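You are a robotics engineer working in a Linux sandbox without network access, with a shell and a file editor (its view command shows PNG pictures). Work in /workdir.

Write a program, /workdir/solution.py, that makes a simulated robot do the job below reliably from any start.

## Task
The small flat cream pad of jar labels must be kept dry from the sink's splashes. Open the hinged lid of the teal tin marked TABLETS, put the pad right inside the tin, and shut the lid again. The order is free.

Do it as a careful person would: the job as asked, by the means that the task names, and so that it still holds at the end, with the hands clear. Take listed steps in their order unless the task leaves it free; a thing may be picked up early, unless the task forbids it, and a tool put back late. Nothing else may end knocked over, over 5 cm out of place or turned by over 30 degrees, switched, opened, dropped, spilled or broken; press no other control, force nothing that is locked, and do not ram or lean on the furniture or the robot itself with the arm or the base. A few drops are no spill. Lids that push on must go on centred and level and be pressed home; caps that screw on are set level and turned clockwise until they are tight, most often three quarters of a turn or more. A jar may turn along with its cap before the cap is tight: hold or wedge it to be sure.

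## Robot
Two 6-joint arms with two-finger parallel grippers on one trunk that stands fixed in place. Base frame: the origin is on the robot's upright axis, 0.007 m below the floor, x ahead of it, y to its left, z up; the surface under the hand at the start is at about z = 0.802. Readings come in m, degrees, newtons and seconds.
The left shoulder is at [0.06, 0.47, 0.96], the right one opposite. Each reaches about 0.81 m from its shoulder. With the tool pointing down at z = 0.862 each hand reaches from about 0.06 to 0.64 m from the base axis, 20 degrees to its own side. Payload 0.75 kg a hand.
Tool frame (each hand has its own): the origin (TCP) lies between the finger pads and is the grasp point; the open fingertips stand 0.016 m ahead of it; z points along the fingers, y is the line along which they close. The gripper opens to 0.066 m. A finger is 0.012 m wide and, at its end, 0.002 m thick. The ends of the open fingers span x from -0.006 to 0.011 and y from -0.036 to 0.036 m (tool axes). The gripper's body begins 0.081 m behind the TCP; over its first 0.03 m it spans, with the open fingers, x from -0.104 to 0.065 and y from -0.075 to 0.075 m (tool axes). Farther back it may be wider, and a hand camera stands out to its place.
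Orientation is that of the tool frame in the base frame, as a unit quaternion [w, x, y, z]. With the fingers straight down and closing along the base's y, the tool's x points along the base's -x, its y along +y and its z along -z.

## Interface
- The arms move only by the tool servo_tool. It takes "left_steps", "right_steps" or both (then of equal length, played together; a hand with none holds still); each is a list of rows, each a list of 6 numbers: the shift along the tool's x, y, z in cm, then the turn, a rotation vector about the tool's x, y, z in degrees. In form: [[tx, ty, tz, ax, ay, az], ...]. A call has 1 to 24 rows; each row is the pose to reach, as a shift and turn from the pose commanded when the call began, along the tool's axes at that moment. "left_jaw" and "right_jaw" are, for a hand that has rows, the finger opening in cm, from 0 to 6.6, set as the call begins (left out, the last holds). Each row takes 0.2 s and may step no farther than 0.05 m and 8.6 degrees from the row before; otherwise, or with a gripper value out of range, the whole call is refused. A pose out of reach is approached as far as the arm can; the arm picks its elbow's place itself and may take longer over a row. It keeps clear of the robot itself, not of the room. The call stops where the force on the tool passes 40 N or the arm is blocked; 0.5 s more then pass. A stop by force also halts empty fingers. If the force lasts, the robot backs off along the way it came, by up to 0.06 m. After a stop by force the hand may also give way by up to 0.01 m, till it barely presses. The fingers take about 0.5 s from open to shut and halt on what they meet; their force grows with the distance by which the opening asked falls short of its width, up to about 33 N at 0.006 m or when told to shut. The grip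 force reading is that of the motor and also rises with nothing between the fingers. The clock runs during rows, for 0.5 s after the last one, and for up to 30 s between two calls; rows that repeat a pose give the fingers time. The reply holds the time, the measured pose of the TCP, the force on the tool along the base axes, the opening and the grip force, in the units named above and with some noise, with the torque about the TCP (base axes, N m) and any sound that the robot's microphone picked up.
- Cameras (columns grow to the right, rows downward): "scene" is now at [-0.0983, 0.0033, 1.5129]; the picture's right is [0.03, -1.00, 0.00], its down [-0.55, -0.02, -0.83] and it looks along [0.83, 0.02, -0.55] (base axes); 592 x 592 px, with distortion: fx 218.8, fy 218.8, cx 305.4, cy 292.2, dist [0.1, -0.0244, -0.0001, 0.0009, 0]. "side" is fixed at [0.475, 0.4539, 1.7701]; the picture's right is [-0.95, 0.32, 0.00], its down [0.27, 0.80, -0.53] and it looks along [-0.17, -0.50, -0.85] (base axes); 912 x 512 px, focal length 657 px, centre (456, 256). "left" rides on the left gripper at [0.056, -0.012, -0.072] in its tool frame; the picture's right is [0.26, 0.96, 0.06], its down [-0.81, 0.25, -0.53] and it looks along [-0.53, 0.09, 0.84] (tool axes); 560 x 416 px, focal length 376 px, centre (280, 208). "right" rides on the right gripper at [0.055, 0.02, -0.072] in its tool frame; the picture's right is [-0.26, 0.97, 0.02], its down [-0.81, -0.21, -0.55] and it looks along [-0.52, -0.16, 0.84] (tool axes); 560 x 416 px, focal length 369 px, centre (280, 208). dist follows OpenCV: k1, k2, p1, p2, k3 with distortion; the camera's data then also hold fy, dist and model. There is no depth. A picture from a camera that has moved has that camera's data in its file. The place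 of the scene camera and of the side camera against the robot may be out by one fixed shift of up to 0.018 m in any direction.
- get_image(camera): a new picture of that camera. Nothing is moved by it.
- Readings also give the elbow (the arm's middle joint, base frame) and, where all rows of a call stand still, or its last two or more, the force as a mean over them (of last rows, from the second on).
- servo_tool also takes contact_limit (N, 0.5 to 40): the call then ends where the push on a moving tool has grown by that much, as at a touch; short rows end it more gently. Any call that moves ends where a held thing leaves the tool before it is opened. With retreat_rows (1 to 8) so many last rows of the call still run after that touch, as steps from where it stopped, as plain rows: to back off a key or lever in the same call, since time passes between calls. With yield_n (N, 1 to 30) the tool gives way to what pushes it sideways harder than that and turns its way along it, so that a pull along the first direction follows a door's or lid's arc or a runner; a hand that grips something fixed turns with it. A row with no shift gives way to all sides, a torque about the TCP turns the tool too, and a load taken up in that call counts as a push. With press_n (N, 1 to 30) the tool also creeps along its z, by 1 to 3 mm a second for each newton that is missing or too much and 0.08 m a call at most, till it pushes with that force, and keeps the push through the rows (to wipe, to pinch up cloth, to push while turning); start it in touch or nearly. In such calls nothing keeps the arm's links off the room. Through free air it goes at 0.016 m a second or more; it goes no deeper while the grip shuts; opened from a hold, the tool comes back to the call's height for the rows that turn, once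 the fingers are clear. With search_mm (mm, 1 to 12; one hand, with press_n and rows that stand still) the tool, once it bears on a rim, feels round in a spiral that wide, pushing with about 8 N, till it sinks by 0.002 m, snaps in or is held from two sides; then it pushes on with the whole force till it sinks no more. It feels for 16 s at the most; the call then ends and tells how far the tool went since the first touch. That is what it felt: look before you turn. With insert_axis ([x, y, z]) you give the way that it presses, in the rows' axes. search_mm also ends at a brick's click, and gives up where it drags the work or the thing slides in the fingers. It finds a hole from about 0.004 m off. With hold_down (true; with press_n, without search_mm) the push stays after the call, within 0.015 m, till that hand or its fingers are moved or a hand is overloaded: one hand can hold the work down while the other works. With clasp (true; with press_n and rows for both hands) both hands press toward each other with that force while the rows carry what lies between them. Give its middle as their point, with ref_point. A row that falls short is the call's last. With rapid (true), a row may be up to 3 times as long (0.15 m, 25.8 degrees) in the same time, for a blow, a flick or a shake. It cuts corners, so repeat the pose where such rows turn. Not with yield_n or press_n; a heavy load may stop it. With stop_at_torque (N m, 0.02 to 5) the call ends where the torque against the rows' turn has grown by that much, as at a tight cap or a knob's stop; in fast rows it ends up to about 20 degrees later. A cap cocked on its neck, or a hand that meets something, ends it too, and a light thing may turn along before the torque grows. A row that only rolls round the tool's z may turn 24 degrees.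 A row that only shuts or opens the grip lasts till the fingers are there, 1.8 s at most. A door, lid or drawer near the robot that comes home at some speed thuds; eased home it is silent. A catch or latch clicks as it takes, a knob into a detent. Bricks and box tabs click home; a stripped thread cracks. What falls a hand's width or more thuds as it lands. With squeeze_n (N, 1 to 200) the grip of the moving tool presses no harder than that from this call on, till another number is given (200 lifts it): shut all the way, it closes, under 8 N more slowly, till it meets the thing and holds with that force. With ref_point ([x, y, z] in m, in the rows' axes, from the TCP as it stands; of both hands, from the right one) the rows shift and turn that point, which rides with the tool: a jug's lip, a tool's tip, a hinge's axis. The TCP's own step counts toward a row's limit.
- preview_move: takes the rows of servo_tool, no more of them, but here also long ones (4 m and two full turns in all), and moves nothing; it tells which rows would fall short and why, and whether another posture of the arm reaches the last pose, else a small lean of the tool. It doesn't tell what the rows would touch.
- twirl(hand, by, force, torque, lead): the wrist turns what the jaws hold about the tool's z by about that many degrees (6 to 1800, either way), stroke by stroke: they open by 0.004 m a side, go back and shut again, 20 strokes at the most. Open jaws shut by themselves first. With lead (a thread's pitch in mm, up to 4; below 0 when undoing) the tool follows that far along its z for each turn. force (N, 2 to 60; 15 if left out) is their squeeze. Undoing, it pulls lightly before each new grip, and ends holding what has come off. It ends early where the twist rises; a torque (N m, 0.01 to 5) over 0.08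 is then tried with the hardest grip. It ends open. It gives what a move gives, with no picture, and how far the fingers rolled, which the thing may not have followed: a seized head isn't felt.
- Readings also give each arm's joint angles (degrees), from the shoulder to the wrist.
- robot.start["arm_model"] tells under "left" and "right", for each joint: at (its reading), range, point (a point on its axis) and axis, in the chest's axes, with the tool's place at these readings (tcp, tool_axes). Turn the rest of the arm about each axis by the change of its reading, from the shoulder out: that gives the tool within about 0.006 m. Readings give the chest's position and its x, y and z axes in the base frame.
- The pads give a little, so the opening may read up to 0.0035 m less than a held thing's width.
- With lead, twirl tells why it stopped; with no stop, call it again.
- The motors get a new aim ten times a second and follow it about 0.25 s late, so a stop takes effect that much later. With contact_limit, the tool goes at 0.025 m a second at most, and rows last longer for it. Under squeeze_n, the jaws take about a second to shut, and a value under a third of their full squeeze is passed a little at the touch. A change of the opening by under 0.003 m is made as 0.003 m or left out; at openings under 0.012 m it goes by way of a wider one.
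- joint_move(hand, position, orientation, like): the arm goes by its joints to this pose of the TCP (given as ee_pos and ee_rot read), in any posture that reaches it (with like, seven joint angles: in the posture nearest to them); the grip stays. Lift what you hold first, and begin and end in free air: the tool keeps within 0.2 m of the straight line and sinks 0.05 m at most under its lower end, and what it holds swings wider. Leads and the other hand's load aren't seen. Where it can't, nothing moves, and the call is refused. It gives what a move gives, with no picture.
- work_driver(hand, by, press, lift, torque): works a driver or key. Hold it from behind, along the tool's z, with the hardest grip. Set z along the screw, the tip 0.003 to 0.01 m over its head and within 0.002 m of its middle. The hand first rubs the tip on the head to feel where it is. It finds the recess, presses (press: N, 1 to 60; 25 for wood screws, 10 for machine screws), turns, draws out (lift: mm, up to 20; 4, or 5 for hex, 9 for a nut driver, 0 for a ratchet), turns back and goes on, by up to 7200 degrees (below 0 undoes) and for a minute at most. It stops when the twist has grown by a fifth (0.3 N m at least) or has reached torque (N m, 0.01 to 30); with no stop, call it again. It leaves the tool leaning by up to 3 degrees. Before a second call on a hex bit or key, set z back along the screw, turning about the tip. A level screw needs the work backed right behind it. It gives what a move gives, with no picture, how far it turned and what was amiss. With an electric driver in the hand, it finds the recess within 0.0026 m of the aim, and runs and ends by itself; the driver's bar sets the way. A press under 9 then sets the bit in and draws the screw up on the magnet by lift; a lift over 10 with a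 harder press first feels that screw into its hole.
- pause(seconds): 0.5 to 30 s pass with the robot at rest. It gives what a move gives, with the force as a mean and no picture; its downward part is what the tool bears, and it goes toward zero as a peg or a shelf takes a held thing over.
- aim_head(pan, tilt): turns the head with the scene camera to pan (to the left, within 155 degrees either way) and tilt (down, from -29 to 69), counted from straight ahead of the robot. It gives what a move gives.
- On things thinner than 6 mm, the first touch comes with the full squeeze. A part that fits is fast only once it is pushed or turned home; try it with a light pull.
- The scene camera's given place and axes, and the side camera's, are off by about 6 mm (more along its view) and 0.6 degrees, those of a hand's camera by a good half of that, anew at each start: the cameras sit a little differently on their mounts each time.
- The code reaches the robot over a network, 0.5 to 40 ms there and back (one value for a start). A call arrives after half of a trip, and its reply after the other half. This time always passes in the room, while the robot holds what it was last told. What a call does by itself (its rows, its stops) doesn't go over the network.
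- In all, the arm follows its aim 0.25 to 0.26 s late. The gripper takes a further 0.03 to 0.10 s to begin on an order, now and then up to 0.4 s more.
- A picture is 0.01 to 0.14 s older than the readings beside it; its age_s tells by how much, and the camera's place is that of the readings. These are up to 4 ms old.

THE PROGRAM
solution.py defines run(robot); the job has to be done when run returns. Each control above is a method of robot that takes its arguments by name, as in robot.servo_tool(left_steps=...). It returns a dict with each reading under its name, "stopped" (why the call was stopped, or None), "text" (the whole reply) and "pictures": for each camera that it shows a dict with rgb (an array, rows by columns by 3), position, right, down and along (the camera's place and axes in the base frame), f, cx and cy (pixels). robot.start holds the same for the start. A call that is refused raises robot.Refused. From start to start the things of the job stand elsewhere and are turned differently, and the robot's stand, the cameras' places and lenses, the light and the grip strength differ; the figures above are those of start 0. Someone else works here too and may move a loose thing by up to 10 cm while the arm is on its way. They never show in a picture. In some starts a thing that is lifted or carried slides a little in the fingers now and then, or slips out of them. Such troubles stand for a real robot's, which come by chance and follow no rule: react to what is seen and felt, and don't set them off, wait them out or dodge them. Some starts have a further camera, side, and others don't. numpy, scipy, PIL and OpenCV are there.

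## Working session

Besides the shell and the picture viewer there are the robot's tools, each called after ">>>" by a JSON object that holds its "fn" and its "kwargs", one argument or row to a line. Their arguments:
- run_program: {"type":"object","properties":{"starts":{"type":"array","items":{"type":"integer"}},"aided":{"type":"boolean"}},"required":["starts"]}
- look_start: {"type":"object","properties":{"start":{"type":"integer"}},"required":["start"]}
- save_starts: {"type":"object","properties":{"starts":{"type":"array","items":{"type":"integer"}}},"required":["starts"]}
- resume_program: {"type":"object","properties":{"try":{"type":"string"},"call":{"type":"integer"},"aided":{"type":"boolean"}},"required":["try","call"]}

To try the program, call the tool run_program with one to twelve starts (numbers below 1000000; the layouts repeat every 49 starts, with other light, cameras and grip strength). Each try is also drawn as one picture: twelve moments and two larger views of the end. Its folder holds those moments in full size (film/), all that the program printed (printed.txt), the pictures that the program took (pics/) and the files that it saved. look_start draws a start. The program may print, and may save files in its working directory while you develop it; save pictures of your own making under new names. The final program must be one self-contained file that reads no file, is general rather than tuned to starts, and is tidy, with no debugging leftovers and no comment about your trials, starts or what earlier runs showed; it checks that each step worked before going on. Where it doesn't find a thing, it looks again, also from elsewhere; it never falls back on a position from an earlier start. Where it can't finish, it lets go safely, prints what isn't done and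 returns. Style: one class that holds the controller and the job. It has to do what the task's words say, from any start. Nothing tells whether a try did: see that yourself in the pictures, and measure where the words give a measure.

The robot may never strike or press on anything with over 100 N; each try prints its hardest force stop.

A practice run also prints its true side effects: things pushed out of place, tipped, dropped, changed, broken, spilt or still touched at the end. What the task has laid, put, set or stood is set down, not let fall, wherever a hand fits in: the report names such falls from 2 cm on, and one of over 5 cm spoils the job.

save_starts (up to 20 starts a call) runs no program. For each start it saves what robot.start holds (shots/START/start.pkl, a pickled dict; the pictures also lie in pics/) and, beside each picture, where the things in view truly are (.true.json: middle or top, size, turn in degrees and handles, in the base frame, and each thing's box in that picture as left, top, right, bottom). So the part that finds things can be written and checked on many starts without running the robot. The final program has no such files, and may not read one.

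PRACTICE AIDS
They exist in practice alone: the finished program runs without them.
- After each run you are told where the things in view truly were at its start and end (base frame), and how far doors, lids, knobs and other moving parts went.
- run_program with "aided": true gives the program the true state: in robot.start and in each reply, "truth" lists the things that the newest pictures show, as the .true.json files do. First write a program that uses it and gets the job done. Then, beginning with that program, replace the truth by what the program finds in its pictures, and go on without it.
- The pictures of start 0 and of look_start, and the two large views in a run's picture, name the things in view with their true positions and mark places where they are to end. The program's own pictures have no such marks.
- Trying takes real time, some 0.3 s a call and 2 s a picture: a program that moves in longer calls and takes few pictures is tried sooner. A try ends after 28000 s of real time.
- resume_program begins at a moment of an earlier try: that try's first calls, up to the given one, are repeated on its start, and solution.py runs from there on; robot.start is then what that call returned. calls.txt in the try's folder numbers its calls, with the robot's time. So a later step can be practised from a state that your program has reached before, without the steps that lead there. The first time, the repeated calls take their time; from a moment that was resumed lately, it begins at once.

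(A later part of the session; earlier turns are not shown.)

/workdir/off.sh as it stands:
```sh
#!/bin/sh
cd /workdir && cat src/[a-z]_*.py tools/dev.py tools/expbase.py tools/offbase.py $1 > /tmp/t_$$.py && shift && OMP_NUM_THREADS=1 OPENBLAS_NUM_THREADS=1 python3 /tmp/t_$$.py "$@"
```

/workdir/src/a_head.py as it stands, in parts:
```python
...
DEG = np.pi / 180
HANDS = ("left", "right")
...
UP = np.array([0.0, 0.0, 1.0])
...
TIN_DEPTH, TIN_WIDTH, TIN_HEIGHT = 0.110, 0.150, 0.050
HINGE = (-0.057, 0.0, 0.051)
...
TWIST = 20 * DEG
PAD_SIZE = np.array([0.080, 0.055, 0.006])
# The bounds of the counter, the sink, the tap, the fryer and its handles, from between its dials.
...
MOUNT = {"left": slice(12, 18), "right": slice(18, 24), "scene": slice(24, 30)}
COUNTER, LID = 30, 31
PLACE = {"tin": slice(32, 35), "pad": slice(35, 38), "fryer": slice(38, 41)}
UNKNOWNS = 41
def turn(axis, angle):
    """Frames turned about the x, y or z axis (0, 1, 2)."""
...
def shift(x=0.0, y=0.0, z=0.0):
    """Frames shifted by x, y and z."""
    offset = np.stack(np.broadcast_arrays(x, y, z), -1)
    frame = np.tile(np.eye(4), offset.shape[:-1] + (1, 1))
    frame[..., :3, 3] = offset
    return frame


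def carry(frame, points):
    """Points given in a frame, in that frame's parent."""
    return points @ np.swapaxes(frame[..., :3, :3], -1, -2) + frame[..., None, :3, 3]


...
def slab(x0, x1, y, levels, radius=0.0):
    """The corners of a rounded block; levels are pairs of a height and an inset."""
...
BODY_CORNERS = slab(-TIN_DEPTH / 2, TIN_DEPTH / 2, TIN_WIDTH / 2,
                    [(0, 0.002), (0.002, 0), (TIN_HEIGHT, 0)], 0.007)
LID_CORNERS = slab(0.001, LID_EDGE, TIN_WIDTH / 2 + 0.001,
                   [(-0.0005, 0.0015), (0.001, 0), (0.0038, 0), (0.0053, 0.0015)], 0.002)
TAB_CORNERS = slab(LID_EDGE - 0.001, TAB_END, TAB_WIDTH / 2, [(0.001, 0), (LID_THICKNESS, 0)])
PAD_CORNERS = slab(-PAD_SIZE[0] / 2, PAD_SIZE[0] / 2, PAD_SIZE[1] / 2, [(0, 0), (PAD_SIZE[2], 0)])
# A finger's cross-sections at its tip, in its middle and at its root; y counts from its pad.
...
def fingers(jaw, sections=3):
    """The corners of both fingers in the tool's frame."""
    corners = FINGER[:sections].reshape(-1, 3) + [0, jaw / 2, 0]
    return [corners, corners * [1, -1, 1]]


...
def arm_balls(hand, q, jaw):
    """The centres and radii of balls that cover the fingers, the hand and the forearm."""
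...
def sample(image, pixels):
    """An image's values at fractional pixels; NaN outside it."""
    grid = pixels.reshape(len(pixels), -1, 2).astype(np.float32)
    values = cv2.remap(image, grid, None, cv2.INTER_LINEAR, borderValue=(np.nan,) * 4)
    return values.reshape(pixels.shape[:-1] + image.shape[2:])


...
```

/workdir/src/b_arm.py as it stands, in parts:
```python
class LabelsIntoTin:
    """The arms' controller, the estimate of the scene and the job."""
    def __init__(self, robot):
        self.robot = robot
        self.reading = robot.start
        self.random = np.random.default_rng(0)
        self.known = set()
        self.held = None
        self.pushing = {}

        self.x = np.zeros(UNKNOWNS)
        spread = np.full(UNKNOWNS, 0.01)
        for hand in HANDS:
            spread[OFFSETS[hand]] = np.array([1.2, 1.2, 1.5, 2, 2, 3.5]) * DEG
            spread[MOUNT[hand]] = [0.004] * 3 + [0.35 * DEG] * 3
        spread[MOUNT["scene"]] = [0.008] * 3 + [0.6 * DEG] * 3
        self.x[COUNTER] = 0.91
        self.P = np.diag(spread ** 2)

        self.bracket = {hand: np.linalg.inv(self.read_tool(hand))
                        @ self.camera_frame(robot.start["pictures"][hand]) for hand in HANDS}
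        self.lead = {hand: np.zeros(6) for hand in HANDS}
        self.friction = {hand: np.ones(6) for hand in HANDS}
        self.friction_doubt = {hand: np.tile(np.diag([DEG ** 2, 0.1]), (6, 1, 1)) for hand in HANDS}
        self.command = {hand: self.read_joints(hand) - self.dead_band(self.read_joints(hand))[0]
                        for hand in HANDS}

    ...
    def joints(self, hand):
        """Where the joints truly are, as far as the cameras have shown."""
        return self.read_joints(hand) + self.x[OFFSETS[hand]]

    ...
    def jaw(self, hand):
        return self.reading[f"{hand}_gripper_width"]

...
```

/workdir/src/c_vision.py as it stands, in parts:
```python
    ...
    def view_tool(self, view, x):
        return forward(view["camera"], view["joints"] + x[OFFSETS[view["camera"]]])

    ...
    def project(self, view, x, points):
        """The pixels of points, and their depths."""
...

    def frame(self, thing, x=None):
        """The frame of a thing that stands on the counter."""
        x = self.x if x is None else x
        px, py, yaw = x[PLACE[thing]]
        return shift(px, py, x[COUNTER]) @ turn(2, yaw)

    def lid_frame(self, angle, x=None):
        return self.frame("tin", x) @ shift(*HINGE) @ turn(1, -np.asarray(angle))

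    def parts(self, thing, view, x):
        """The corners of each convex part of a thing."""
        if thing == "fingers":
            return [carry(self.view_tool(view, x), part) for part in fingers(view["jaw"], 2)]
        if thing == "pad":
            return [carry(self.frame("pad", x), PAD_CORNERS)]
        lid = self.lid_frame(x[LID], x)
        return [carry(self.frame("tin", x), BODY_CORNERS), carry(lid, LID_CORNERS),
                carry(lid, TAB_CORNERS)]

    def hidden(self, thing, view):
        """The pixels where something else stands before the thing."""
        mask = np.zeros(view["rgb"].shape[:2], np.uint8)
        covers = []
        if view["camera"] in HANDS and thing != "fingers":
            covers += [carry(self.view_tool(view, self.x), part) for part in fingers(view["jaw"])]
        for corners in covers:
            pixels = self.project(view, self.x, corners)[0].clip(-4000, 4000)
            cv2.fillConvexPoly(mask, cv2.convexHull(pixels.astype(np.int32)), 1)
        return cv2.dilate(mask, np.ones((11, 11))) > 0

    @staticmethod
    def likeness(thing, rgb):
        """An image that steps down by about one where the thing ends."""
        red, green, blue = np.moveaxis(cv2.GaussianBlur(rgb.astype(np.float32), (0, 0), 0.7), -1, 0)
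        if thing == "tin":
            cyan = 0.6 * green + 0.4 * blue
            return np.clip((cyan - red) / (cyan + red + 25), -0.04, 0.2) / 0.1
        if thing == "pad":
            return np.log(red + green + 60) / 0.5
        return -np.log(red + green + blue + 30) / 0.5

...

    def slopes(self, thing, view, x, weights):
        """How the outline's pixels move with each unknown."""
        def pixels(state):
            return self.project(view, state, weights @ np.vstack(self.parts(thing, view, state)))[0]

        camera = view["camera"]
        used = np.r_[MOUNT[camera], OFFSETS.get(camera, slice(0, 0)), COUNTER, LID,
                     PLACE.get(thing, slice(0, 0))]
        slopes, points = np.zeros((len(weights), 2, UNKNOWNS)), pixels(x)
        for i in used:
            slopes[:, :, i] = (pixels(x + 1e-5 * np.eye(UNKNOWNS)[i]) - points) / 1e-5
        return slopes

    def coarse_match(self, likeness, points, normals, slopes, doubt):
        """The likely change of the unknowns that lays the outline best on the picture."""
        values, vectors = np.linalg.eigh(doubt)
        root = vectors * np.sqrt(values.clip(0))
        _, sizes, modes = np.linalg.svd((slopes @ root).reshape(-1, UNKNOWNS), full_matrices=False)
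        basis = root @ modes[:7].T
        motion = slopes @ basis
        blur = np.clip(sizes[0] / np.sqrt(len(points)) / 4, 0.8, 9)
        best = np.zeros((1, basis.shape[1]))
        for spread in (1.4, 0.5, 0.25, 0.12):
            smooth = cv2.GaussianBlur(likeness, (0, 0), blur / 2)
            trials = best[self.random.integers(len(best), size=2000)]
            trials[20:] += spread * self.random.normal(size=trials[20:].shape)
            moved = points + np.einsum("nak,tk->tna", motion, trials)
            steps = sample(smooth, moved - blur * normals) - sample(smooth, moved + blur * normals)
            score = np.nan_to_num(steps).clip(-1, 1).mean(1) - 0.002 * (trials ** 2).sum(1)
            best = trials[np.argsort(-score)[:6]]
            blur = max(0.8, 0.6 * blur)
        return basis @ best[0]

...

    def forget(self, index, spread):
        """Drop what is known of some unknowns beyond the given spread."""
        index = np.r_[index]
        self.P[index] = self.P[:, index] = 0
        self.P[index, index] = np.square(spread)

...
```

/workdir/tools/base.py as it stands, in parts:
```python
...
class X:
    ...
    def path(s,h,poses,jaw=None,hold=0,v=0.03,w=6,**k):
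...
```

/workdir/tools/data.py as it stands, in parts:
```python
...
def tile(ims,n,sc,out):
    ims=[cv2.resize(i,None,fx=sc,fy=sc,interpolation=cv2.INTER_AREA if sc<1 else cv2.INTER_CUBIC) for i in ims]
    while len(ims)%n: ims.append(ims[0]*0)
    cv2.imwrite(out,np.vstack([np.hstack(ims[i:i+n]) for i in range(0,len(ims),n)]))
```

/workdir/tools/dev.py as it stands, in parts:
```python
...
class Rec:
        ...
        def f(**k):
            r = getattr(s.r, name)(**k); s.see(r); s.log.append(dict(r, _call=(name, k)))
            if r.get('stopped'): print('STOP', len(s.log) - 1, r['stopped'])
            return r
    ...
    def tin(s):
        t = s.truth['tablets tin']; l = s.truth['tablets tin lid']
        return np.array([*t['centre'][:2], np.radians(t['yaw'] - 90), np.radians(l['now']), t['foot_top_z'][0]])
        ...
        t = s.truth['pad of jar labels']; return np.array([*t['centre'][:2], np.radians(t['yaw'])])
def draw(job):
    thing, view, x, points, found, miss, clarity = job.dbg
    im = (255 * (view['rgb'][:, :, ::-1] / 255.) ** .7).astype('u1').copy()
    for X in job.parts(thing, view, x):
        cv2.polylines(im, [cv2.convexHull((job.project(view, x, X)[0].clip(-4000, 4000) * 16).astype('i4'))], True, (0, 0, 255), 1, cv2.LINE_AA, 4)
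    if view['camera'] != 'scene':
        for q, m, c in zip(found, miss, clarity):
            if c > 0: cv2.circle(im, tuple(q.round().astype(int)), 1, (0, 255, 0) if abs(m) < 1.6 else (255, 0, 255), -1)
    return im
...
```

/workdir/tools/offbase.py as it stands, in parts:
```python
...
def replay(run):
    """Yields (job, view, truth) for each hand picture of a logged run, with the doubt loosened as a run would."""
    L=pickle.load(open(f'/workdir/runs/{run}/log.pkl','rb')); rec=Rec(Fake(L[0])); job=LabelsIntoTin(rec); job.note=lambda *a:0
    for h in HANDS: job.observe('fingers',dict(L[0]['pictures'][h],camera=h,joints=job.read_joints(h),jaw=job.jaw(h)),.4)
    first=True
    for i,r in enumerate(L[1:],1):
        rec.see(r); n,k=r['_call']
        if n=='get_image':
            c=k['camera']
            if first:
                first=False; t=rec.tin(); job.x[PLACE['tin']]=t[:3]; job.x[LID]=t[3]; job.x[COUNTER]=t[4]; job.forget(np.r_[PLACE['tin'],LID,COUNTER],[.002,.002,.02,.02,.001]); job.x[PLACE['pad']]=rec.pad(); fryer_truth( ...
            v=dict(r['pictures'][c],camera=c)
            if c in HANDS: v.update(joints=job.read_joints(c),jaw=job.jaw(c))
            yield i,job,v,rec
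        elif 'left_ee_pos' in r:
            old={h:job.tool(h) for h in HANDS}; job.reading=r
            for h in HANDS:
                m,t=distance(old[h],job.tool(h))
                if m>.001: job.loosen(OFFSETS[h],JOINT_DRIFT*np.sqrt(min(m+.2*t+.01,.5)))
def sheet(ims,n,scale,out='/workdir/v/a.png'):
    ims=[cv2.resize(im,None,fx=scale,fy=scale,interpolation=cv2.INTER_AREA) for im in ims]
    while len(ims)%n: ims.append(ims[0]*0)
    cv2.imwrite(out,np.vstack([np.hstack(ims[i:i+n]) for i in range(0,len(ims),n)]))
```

View /workdir/v/a.png

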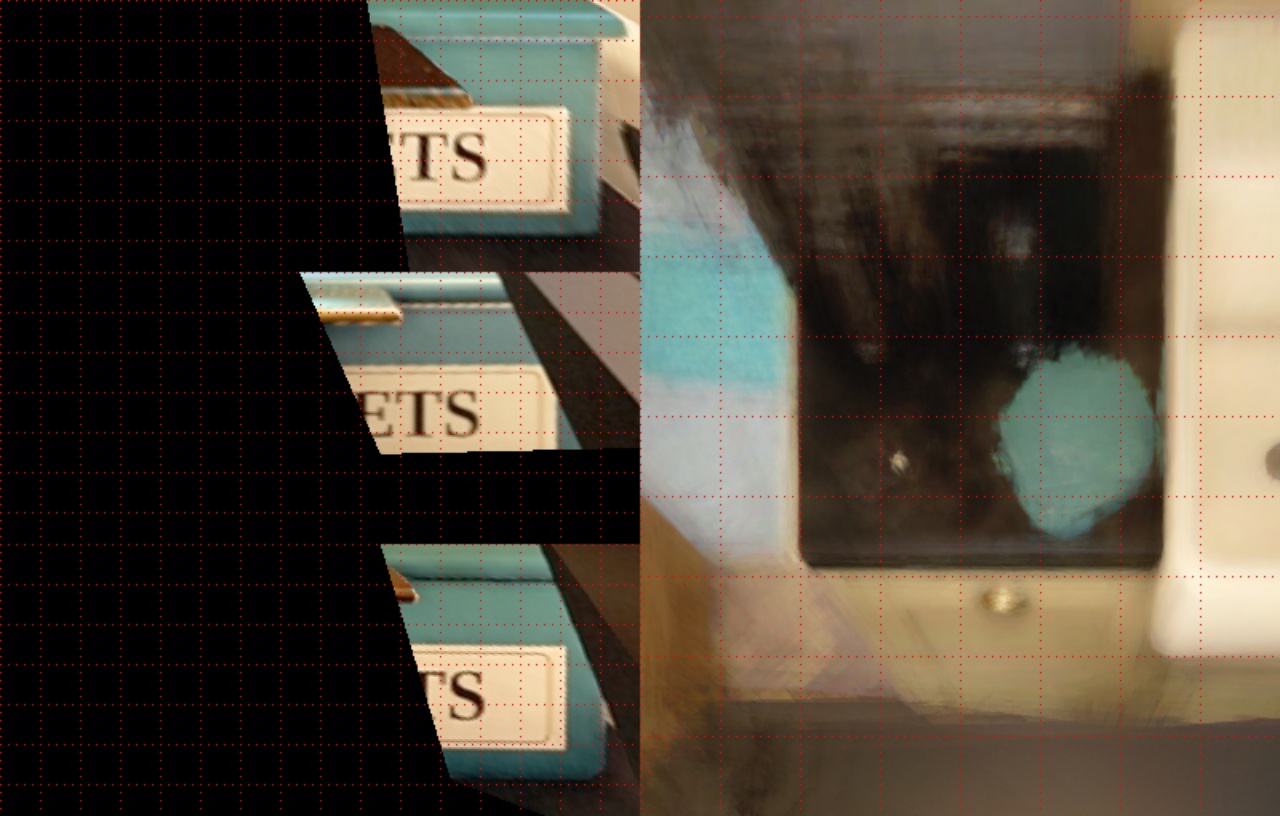

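```bash
cd /workdir && python3 - <<'EOF'
s=open('src/a_head.py').read()
s=s.replace('''PAD_CORNERS = slab''','''LABEL_CORNERS = slab(TIN_DEPTH / 2, TIN_DEPTH / 2 + 0.0007, 0.060, [(0.008, 0), (0.034, 0)])
ROD_CORNERS = slab(-0.003, 0.003, 0.045, [(-0.003, 0.002), (-0.001, 0), (0.001, 0), (0.003, 0.002)], 0.002)
COUNTER_CORNERS = slab(-0.268, 0.33, 0.228, [(-0.03, 0), (0, 0)]) - [0, 0.028, 0]
FRYER_CORNERS = np.vstack([slab(-0.015, 0.285, 0.185, [(0, 0), (0.2, 0)], 0.015),
                           slab(0.025, 0.285, 0.185, [(0.292, 0), (0.305, 0.012)], 0.015)])
PAD_CORNERS = slab''')
open('src/a_head.py','w').write(s)
s=open('src/c_vision.py').read()
def rep(a,b,new):
    global s
    s=s[:s.index(a)]+new+s[s.index(b):]
rep('    def frame(','    def slopes(','''    def frame(self, thing, x=None):
        """The frame of a thing that stands on the counter."""
        x = self.x if x is None else x
        px, py, yaw = np.moveaxis(x[..., PLACE[thing]], -1, 0)
        return shift(px, py, x[..., COUNTER]) @ turn(2, yaw)

    def lid_frame(self, angle, x=None):
        return self.frame("tin", x) @ shift(*HINGE) @ turn(1, -np.asarray(angle))

    def parts(self, thing, view, x):
        """The corners of each convex part of a thing."""
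        if thing == "fingers":
            return [carry(self.view_tool(view, x), part) for part in fingers(view["jaw"], 2)]
        frame = self.frame(thing, x)
        if thing == "fryer":
            return [carry(frame, COUNTER_CORNERS), carry(frame, FRYER_CORNERS)]
        if thing == "pad":
            return [carry(frame, PAD_CORNERS + self.pad_inside * TABLETS_TOP * UP)]
        lid = self.lid_frame(x[..., LID], x)
        return [carry(frame, BODY_CORNERS), carry(lid, LID_CORNERS), carry(lid, TAB_CORNERS),
                carry(frame, LABEL_CORNERS), carry(lid, ROD_CORNERS)]

    def features(self, thing, view, x):
        """The parts that show: each with its kind of likeness and the parts that may cover it."""
        if thing == "pad":
            return [(0, 0, [])]
        if thing != "tin":
            return [(0, 0, [1]), (1, 0, [0])]
        eye = (np.linalg.inv(self.frame("tin", x)) @ self.eye(view, x))[:3, 3]
        features = [(0, 0, [1, 2]), (1, 0, [0, 2]), (2, 1, [])]
        if eye[0] > TIN_DEPTH / 2 + 0.15 * np.linalg.norm(eye):
            features.append((3, 2, [1, 2]))
        if eye[0] < HINGE[0] - eye[2] * max(0.15, np.sin(x[LID] - 1)) and view["camera"] in HANDS:
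            features.append((4, 1, []))
        return features

    def hidden(self, thing, view):
        """The pixels where something else stands before the thing."""
        mask = np.zeros(view["rgb"].shape[:2], np.uint8)
        if thing == "fingers":
            return mask > 0
        covers = []
        if view["camera"] in HANDS:
            covers += [carry(self.view_tool(view, self.x), part) for part in fingers(view["jaw"])]
        if thing == "pad" and not self.pad_inside:
            covers += self.parts("tin", view, self.x)[:3]
        for corners in covers:
            pixels, depth = self.project(view, self.x, corners)
            if depth.max() > 0.01:
                cv2.fillConvexPoly(mask, cv2.convexHull(pixels.clip(-4000, 4000).astype(np.int32)), 1)
        for hand in set(HANDS) - {view["camera"]}:
            centres, radii = arm_balls(hand, self.joints(hand), self.jaw(hand))
            for pixel, depth, radius in zip(*self.project(view, self.x, centres), radii):
                if depth > radius + 0.02:
                    cv2.circle(mask, tuple(pixel.astype(int)), int(view["f"] * (radius + 0.004) / depth), 1, -1)
        return cv2.dilate(mask, np.ones((11, 11) if view["camera"] in HANDS else (3, 3))) > 0

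    def likeness(self, thing, view):
        """Images that step down by about one where a part of the thing ends; NaN where it is hidden."""
        smooth = cv2.GaussianBlur(view["rgb"].astype(np.float32), (0, 0), 0.7)
        red, green, blue = np.moveaxis(smooth, -1, 0)
        cyan = 0.6 * green + 0.4 * blue
        teal = np.clip((cyan - red) / (cyan + red + 25), -0.04, 0.2) / 0.1
        brass = np.clip((red - blue) / (red + blue + 20), -0.1, 1) / 0.25
        cream = np.log(red + 20) / 0.6
        dark = -np.log(red + green + blue + 30) / 0.5
        likeness = np.dstack({"tin": [teal, brass, cream], "pad": [cream] * 3}.get(thing, [dark] * 3))
        likeness[self.hidden(thing, view)] = np.nan
        return likeness

    def outline(self, thing, view, x):
        """Points on the parts' outlines: weights of the corners, pixels, outward normals and kinds."""
        parts = self.parts(thing, view, x)
        pixels, depth = self.project(view, x, np.vstack(parts))
        first = np.cumsum([0] + [len(part) for part in parts])
        hulls = [a + cv2.convexHull(pixels[a:b].astype(np.float32), returnPoints=False).ravel()
                 for a, b in zip(first, first[1:])]
        sides = [pixels[np.roll(hull, -1)] - pixels[hull] for hull in hulls]
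        lengths = [np.hypot(*side.T) + 1e-9 for side in sides]
        outward = [side[:, ::-1] * [1, -1] / length[:, None] for side, length in zip(sides, lengths)]
        spacing = 4 if view["camera"] in HANDS or thing == "fryer" else 1.5
        found = []
        for part, kind, covers in self.features(thing, view, x):
            counts = np.minimum(lengths[part] / spacing + 0.4, 80).astype(int)
            side = np.repeat(np.arange(len(counts)), counts)
            along = np.concatenate([(np.arange(count) + 0.5) / count for count in counts])
            a, b = hulls[part][side], np.roll(hulls[part], -1)[side]
            points, normals = pixels[a] + along[:, None] * sides[part][side], outward[part][side]
            keep = np.minimum(depth[a], depth[b]) > 0.01
            if thing == "fingers":
                keep &= np.minimum(a % 8, b % 8) < 4
            for other in covers:
                beyond = (points + 0.5 * spacing * normals)[:, None] - pixels[hulls[other]]
                keep &= (beyond * outward[other]).sum(-1).max(1) > 0.3 * spacing
            share = (along * depth[a] / (along * depth[a] + (1 - along) * depth[b]))[:, None]
            weights = (1 - share) * np.eye(len(pixels))[a] + share * np.eye(len(pixels))[b]
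            found.append((weights[keep], points[keep], normals[keep], np.full(keep.sum(), kind)))
        return [np.concatenate(column) for column in zip(*found)]

''')
rep('    def coarse_match(','    def forget(','''    def coarse_match(self, likeness, points, normals, kinds, slopes, doubt):
        """The likely change of the unknowns that lays the outline best on the picture."""
        values, vectors = np.linalg.eigh(doubt)
        root = vectors * np.sqrt(values.clip(0))
        _, sizes, modes = np.linalg.svd((slopes @ root).reshape(-1, UNKNOWNS), full_matrices=False)
        basis = root @ modes[:7].T
        motion = np.float32(slopes @ basis).reshape(-1, basis.shape[1])
        blur = np.clip(sizes[0] / np.sqrt(len(points)) / 4, 0.8, 9)
        best = np.zeros((1, basis.shape[1]), np.float32)
        for spread in (1.4, 0.6, 0.35, 0.2, 0.1):
            smooth = cv2.GaussianBlur(likeness, (0, 0), blur / 2)
            trials = best[self.random.integers(len(best), size=1000)]
            trials[20:] += spread * self.random.normal(size=trials[20:].shape)
            moved = points + (trials @ motion.T).reshape(len(trials), -1, 2)
            steps = sample(smooth, moved - blur * normals) - sample(smooth, moved + blur * normals)
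            steps = np.nan_to_num(steps[:, np.arange(len(points)), kinds]).clip(-1, 1)
            best = trials[np.argsort(0.002 * (trials ** 2).sum(1) - steps.mean(1))[:6]]
            blur = max(0.8, 0.7 * blur)
        return basis @ best[0]

    @staticmethod
    def edges(colour, likeness, points, normals, kinds, reach):
        """The way along each normal to the thing's edge, and how clear that edge is."""
        way, rows = np.arange(-reach - 3, reach + 3.1, 0.5), np.arange(len(points))
        across = normals[:, None, None, ::-1] * [1, -1] * np.array([[-1], [0], [1]])
        grid = points[:, None, None] + way[:, None, None] * normals[:, None, None] + across
        colours, likes = sample(colour, grid).mean(2), sample(likeness, grid).mean(2)[rows, :, kinds]
        contrast = np.nan_to_num(np.linalg.norm(colours[:, 8:-4] - colours[:, 4:-8], axis=-1))
        score = contrast * np.nan_to_num(likes[:, :-12] - likes[:, 12:]).clip(0, 1)
        peak = score[:, 1:-1].argmax(1) + 1
        a, b, c = (contrast[rows, peak + k] for k in (-1, 0, 1))
        fraction = np.clip(0.5 * (a - c) / np.minimum(a - 2 * b + c, -1e-6), -1, 1)
        strength = score[rows, peak]
        return way[6:-6][peak] + 0.5 * fraction, np.minimum(strength / 20, 1) * (strength > 3)

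    def match(self, thing, view, prior, doubt):
        """Fit the thing's outline to a picture: the share that fits, the estimate and its doubt."""
        likeness, colour = self.likeness(thing, view), view["rgb"].astype(np.float32)
        if thing in ("fingers", "tin"):
            colour = 16 * np.sqrt(colour + (4 if thing == "fingers" else 20))
        x, information = prior.copy(), np.linalg.inv(doubt)
        for reach in (0, 8, 5, 3, 3) if view["camera"] in HANDS else (0, 2, 2, 1.5):
            outline = self.outline(thing, view, x)
            seen = np.isfinite(sample(likeness, outline[1])[:, 0]) if len(outline[1]) else np.zeros(0)
            if seen.sum() < 16:
                return 0.0, prior, doubt
            weights, points, normals, kinds = (column[seen] for column in outline)
            slopes = self.slopes(thing, view, x, weights)
            if not reach:
                few = slice(None, None, len(points) // 100 + 1)
                x += self.coarse_match(likeness, points[few], normals[few], kinds[few], slopes[few], doubt)
                continue
            gaps, clarity = self.edges(colour, likeness, points, normals, kinds, reach)
            slope = np.einsum("na,nak->nk", normals, slopes)
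            scale, change = max(0.75, reach / 3), np.zeros(UNKNOWNS)
            for _ in range(5):
                miss = (gaps - slope @ change) / scale
                weight = (0.02 if thing == "fryer" else 0.15) * clarity / (1 + miss ** 2) / scale ** 2
                total = information + slope.T @ (weight[:, None] * slope)
                change = np.linalg.solve(total, slope.T @ (weight * gaps) - information @ (x - prior))
            x += change
        self.dbg[x.tobytes()] = (thing, view, x, points, points + gaps[:, None] * normals, miss, clarity)  # DEV
        return np.mean((np.abs(miss) < 1.6) * np.minimum(3 * clarity, 1)), x, np.linalg.inv(total)

    def observe(self, thing, view, needed=0.5, guesses=None):
        """Take over the best fit of a thing if enough of its outline is there."""
        fits = [self.match(thing, view, x, self.P) for x in guesses or [self.x]]
        while not guesses and len(fits) < 4 and fits[-1][0] < 0.85:
            fits.append(self.match(thing, view, self.x, self.P))
        share, x, doubt = max(fits, key=lambda fit: fit[0])
        self.note('observe', thing, view["camera"], share, x, [round(float(f[0]), 2) for f in fits])  # DEV
        if share >= needed:
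            self.x, self.P = x, doubt
        return share >= needed

    def search(self, thing, view, frame, low, high, lid=(0, 0)):
        """The unknowns with the thing where its hull fits best, within bounds (x, y, yaw) in a frame."""
        size = {"fryer": 0.02, "tin": 0.007, "pad": 0.005}[thing] * view["f"]
        blur = max(1.2, size / np.linalg.norm((self.eye(view, self.x) - frame)[:3, 3]))
        likeness = cv2.GaussianBlur(self.likeness(thing, view)[..., 0], (0, 0), blur / 2)
        directions = turn(2, np.arange(24) * np.pi / 12)[:, :2, 0]

        def unknowns(p):
            x, place = np.tile(self.x, (len(p), 1)), frame @ shift(p[:, 0], p[:, 1]) @ turn(2, p[:, 2])
            x[:, PLACE[thing]] = np.c_[place[:, :2, 3], np.arctan2(place[:, 1, 0], place[:, 0, 0])]
            if thing == "tin":
                x[:, LID] = p[:, 3]
            return x

        def rate(p):
            corners = np.concatenate(self.parts(thing, view, unknowns(p))[:2], 1)
            pixels = self.project(view, self.x, corners.reshape(-1, 3))[0].reshape(len(p), -1, 2)
            hull = np.take_along_axis(pixels, (pixels @ directions.T).argmax(1)[..., None], 1)
            sides = np.roll(hull, -1, 1) - hull
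            lengths = np.linalg.norm(sides, axis=-1, keepdims=True) + 1e-6
            points = hull[:, :, None] + sides[:, :, None] * np.linspace(0.1, 0.9, 5)[:, None]
            out = blur * (sides[..., ::-1] * [1, -1] / lengths)[:, :, None]
            steps = sum(np.nan_to_num(sample(likeness, points - k * out) - sample(likeness, points + k * out))
                        .clip(-2, 2) for k in (1, 3))
            return (steps * lengths).mean(2).sum(1) / lengths.sum((1, 2))

        return unknowns(self.best(rate, [*low, lid[0]], [*high, lid[1]], 3000)[1][None])[0]

''')
s+='''
    def find_fryer(self, view):
        self.forget(PLACE["fryer"], [0.015, 0.015, 0.05])
        guess = self.search("fryer", view, shift(z=self.x[COUNTER]), (0.4, -0.3, -1), (0.9, 0.5, 1))
        return self.observe("fryer", view, 0.4, [guess] * 2)

    def find_tin(self, view):
        """Search the counter for the tin, with its lid down or up and its front either way."""
        self.forget(np.r_[PLACE["tin"], LID], [0.01, 0.01, 0.1, 0.15])
        guesses = [self.search("tin", view, self.frame("fryer"), (-0.28, -0.24, -np.pi), (-0.05, 0.2, np.pi), lid)
                   for lid in ((0, 0.35), (0.35, 1.75))]
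        turned = guesses[0].copy()
        turned[PLACE["tin"]] += [0, 0, np.pi]
        return self.observe("tin", view, 0.6, [*guesses, turned])

    def find_pad(self, view):
        """Search the counter for the pad or, if it is thought to be there, the inside of the tin."""
        self.forget(PLACE["pad"], [0.01, 0.01, 0.1])
        if self.pad_inside:
            guess = self.search("pad", view, self.frame("tin"), (-0.03, -0.05, 0), (0.03, 0.05, np.pi))
        else:
            guess = self.search("pad", view, self.frame("fryer"), (-0.27, -0.23, 0), (-0.03, 0.2, np.pi))
        return self.observe("pad", view, 0.7, [guess])

'''
open('src/c_vision.py','w').write(s)
s=open('src/b_arm.py').read()
s=s.replace("        self.known = set()\n","        self.pad_inside = False\n        self.dbg = {}  # DEV\n")
open('src/b_arm.py','w').write(s)
s=open('src/a_head.py').read()
s=s.replace("PAD_SIZE = np","TABLETS_TOP = 0.019\nPAD_SIZE = np")
open('src/a_head.py','w').write(s)
s=open('tools/dev.py').read()
s=s[:s.index('def draw')]+'''def draw(job, d):
    thing, view, x, points, found, miss, clarity = d
    im = (255 * (view['rgb'][:, :, ::-1] / 255.) ** .7).astype('u1').copy(); k = 1; o = np.zeros(2)
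    if view['camera'] == 'scene':
        k = 1 if thing == 'fryer' else 4; o = points.mean(0) - np.array([280, 208]) / k
        im = cv2.warpAffine(im, np.array([[k, 0, -k * o[0]], [0, k, -k * o[1]]]), (560, 416), flags=cv2.INTER_CUBIC)
    for X in job.parts(thing, view, x)[:3]:
        cv2.polylines(im, [cv2.convexHull(((job.project(view, x, X)[0].clip(-4000, 4000) - o) * k * 16).astype('i4'))], True, (0, 0, 255), 1, cv2.LINE_AA, 4)
    for q, m, c in zip((found - o) * k, miss, clarity):
        if c > 0: cv2.circle(im, tuple(q.round().astype(int)), 1, (0, 255, 0) if abs(m) < 1.6 else (255, 0, 255), -1)
    return im
def note(job, what, *a):
    n = len(job.robot.log) - 1
    if what == 'observe':
        thing, cam, share, x, shares = a; d = job.dbg.get(x.tobytes()); job.dbg = {}
        s = f'{n} {thing}/{cam} {shares}'
        if thing == 'fingers': s += ' mount %s' % np.round(x[MOUNT[cam]][:3] * 1000, 1)
        else:
            s += ' at %.3f %.3f %.0f z0 %.3f lid %.1f' % (*x[PLACE[thing]][:2], x[PLACE[thing]][2] / DEG, x[COUNTER], x[LID] / DEG)
            if cam in HANDS and d:
                rel = lambda x: (np.linalg.inv(job.frame(thing, x)) @ job.view_tool(d[1], x))[:3, 3]
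                s += ' rel %s' % np.round((rel(x) - rel(job.x)) * 1000)
        job.last = s; job.im = d and draw(job, d)
        if not hasattr(job, 'offline'):
            open('fits.txt', 'a').write(s + '\\n')
            if d: cv2.imwrite(f'fit_{n:03d}_{thing}_{cam}.jpg', job.im)
    elif not hasattr(job, 'offline'): open('fits.txt', 'a').write(' '.join(map(str, (n, what, *a))) + '\\n')
LabelsIntoTin.note = note
'''
open('tools/dev.py','w').write(s)
s=open('tools/offbase.py').read()
s=s.replace("; job.note=lambda *a:0","")+"LabelsIntoTin.offline=True\n"
open('tools/offbase.py','w').write(s)
EOF
cat > /tmp/f.py <<'EOF'
seen=set(); ims=[]
wrap=lambda a:(a/DEG+180)%360-180
for d in sorted(glob.glob('/workdir/runs/0*'))[::-1]:
    run=d.split('/')[-1]; s=int(run.split('start')[1])
    if s in seen or not os.path.exists(d+'/log.pkl'): continue
    try:
      for i,job,v,rec in replay(run):
        if v['camera']=='scene': break
    except Exception as e: continue
    if v['camera']!='scene': continue
    seen.add(s); t=job.x.copy(); job.x[COUNTER]=.91; job.forget(COUNTER,.01); t0=time.time(); out=''
    for n in ('fryer','tin','pad'):
        getattr(job,'find_'+n)(v); e=job.x[PLACE[n]]-t[PLACE[n]]
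        out+=' | %s %s %.0f'%(job.last.split('scene ')[1].split(' at')[0],(e[:2]*1000).round(),wrap(e[2]))
        if n=='fryer': ims.append(job.im)
    print(s,out,'lid %.0f/%.0f dz %.0f'%(job.x[LID]/DEG,t[LID]/DEG,1000*(job.x[COUNTER]-t[COUNTER])),'%.1fs'%(time.time()-t0))
sheet(ims[:2],2,1)
EOF
./off.sh /tmp/f.py
```

```text
37  | [0.69, 0.69] [ -7. -12.] 2 | [0.84, 0.84, 0.69] [-0. -5.] 1 | [1.0] [-0. -6.] -1 lid -1/-0 dz -2 0.5s
24  | [0.57, 0.57] [  6. -13.] 0 | [0.79, 0.78, 0.62] [17. -6.] -0 | [1.0] [16. -8.] -0 lid -1/-0 dz 9 0.5s
2  | [0.8, 0.8] [12. -7.] -0 | [0.97, 0.97, 0.88] [16. -4.] 0 | [1.0] [18. -3.] 180 lid 1/-0 dz -4 0.5s
10  | [0.71, 0.72] [-9. -3.] -0 | [0.95, 0.95, 0.89] [-4.  2.] -1 | [1.0] [-3.  5.] 0 lid -0/-0 dz 5 0.5s
22  | [0.55, 0.56] [ -5. -22.] -1 | [0.9, 0.9, 1.0] [ -2. -15.] -1 | [1.0] [ -2. -17.] 180 lid -0/-0 dz -4 0.4s
13  | [0.53, 0.53] [-32.  -4.] 0 | [1.0, 0.9, 0.9] [-26.   1.] 0 | [1.0] [-26.   0.] 0 lid -1/-0 dz 4 0.4s
43  | [0.59, 0.59] [-2. -2.] -7 | [0.84, 0.85, 0.73] [-5.  4.] -0 | [1.0] [-5.  5.] -179 lid -0/0 dz 10 0.5s
11  | [0.63, 0.64] [ 3. -3.] -0 | [0.85, 0.75, 0.73] [13.  3.] -1 | [1.0] [13.  1.] 179 lid -2/-0 dz 10 0.5s
17  | [0.77, 0.75] [-30. -22.] -1 | [0.84, 0.84, 0.64] [-21. -16.] -1 | [1.0] [-21. -18.] -0 lid 13/15 dz 5 0.5s
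15  | [0.73, 0.73] [ 10. -16.] 0 | [0.86, 0.86, 0.69] [ 19. -11.] 0 | [1.0] [ 20. -11.] -1 lid 7/8 dz 0 0.5s
8  | [0.82, 0.82] [-14. -60.] -1 | [0.82, 0.64, 0.94] [-7.  1.] -0 | [1.0] [-9.  1.] -180 lid 0/-0 dz -6 0.5s
40  | [0.77, 0.77] [ -7. -13.] 0 | [0.81, 0.81, 0.61] [ 6. -9.] -1 | [1.0] [ 6. -9.] 180 lid 11/12 dz 4 0.5s
3  | [0.66, 0.66] [  8. -19.] -0 | [0.98, 0.98, 0.74] [ 12. -12.] 0 | [1.0] [ 15. -15.] -1 lid 9/9 dz -1 0.5s
1  | [0.73, 0.73] [ -7. -11.] 0 | [0.77, 0.78, 0.94] [-1. -7.] 0 | [1.0] [ 1. -7.] 180 lid 1/-0 dz 6 0.5s
7  | [0.69, 0.69] [-2.  1.] 0 | [0.96, 0.94, 0.5] [4. 5.] -0 | [1.0] [6. 4.] 1 lid 12/11 dz 1 0.5s
4  | [0.68, 0.64] [-15.  -3.] -0 | [0.68, 0.73, 0.82] [-12.   1.] -1 | [1.0] [-10.   2.] -0 lid -3/-0 dz 8 0.5s
```

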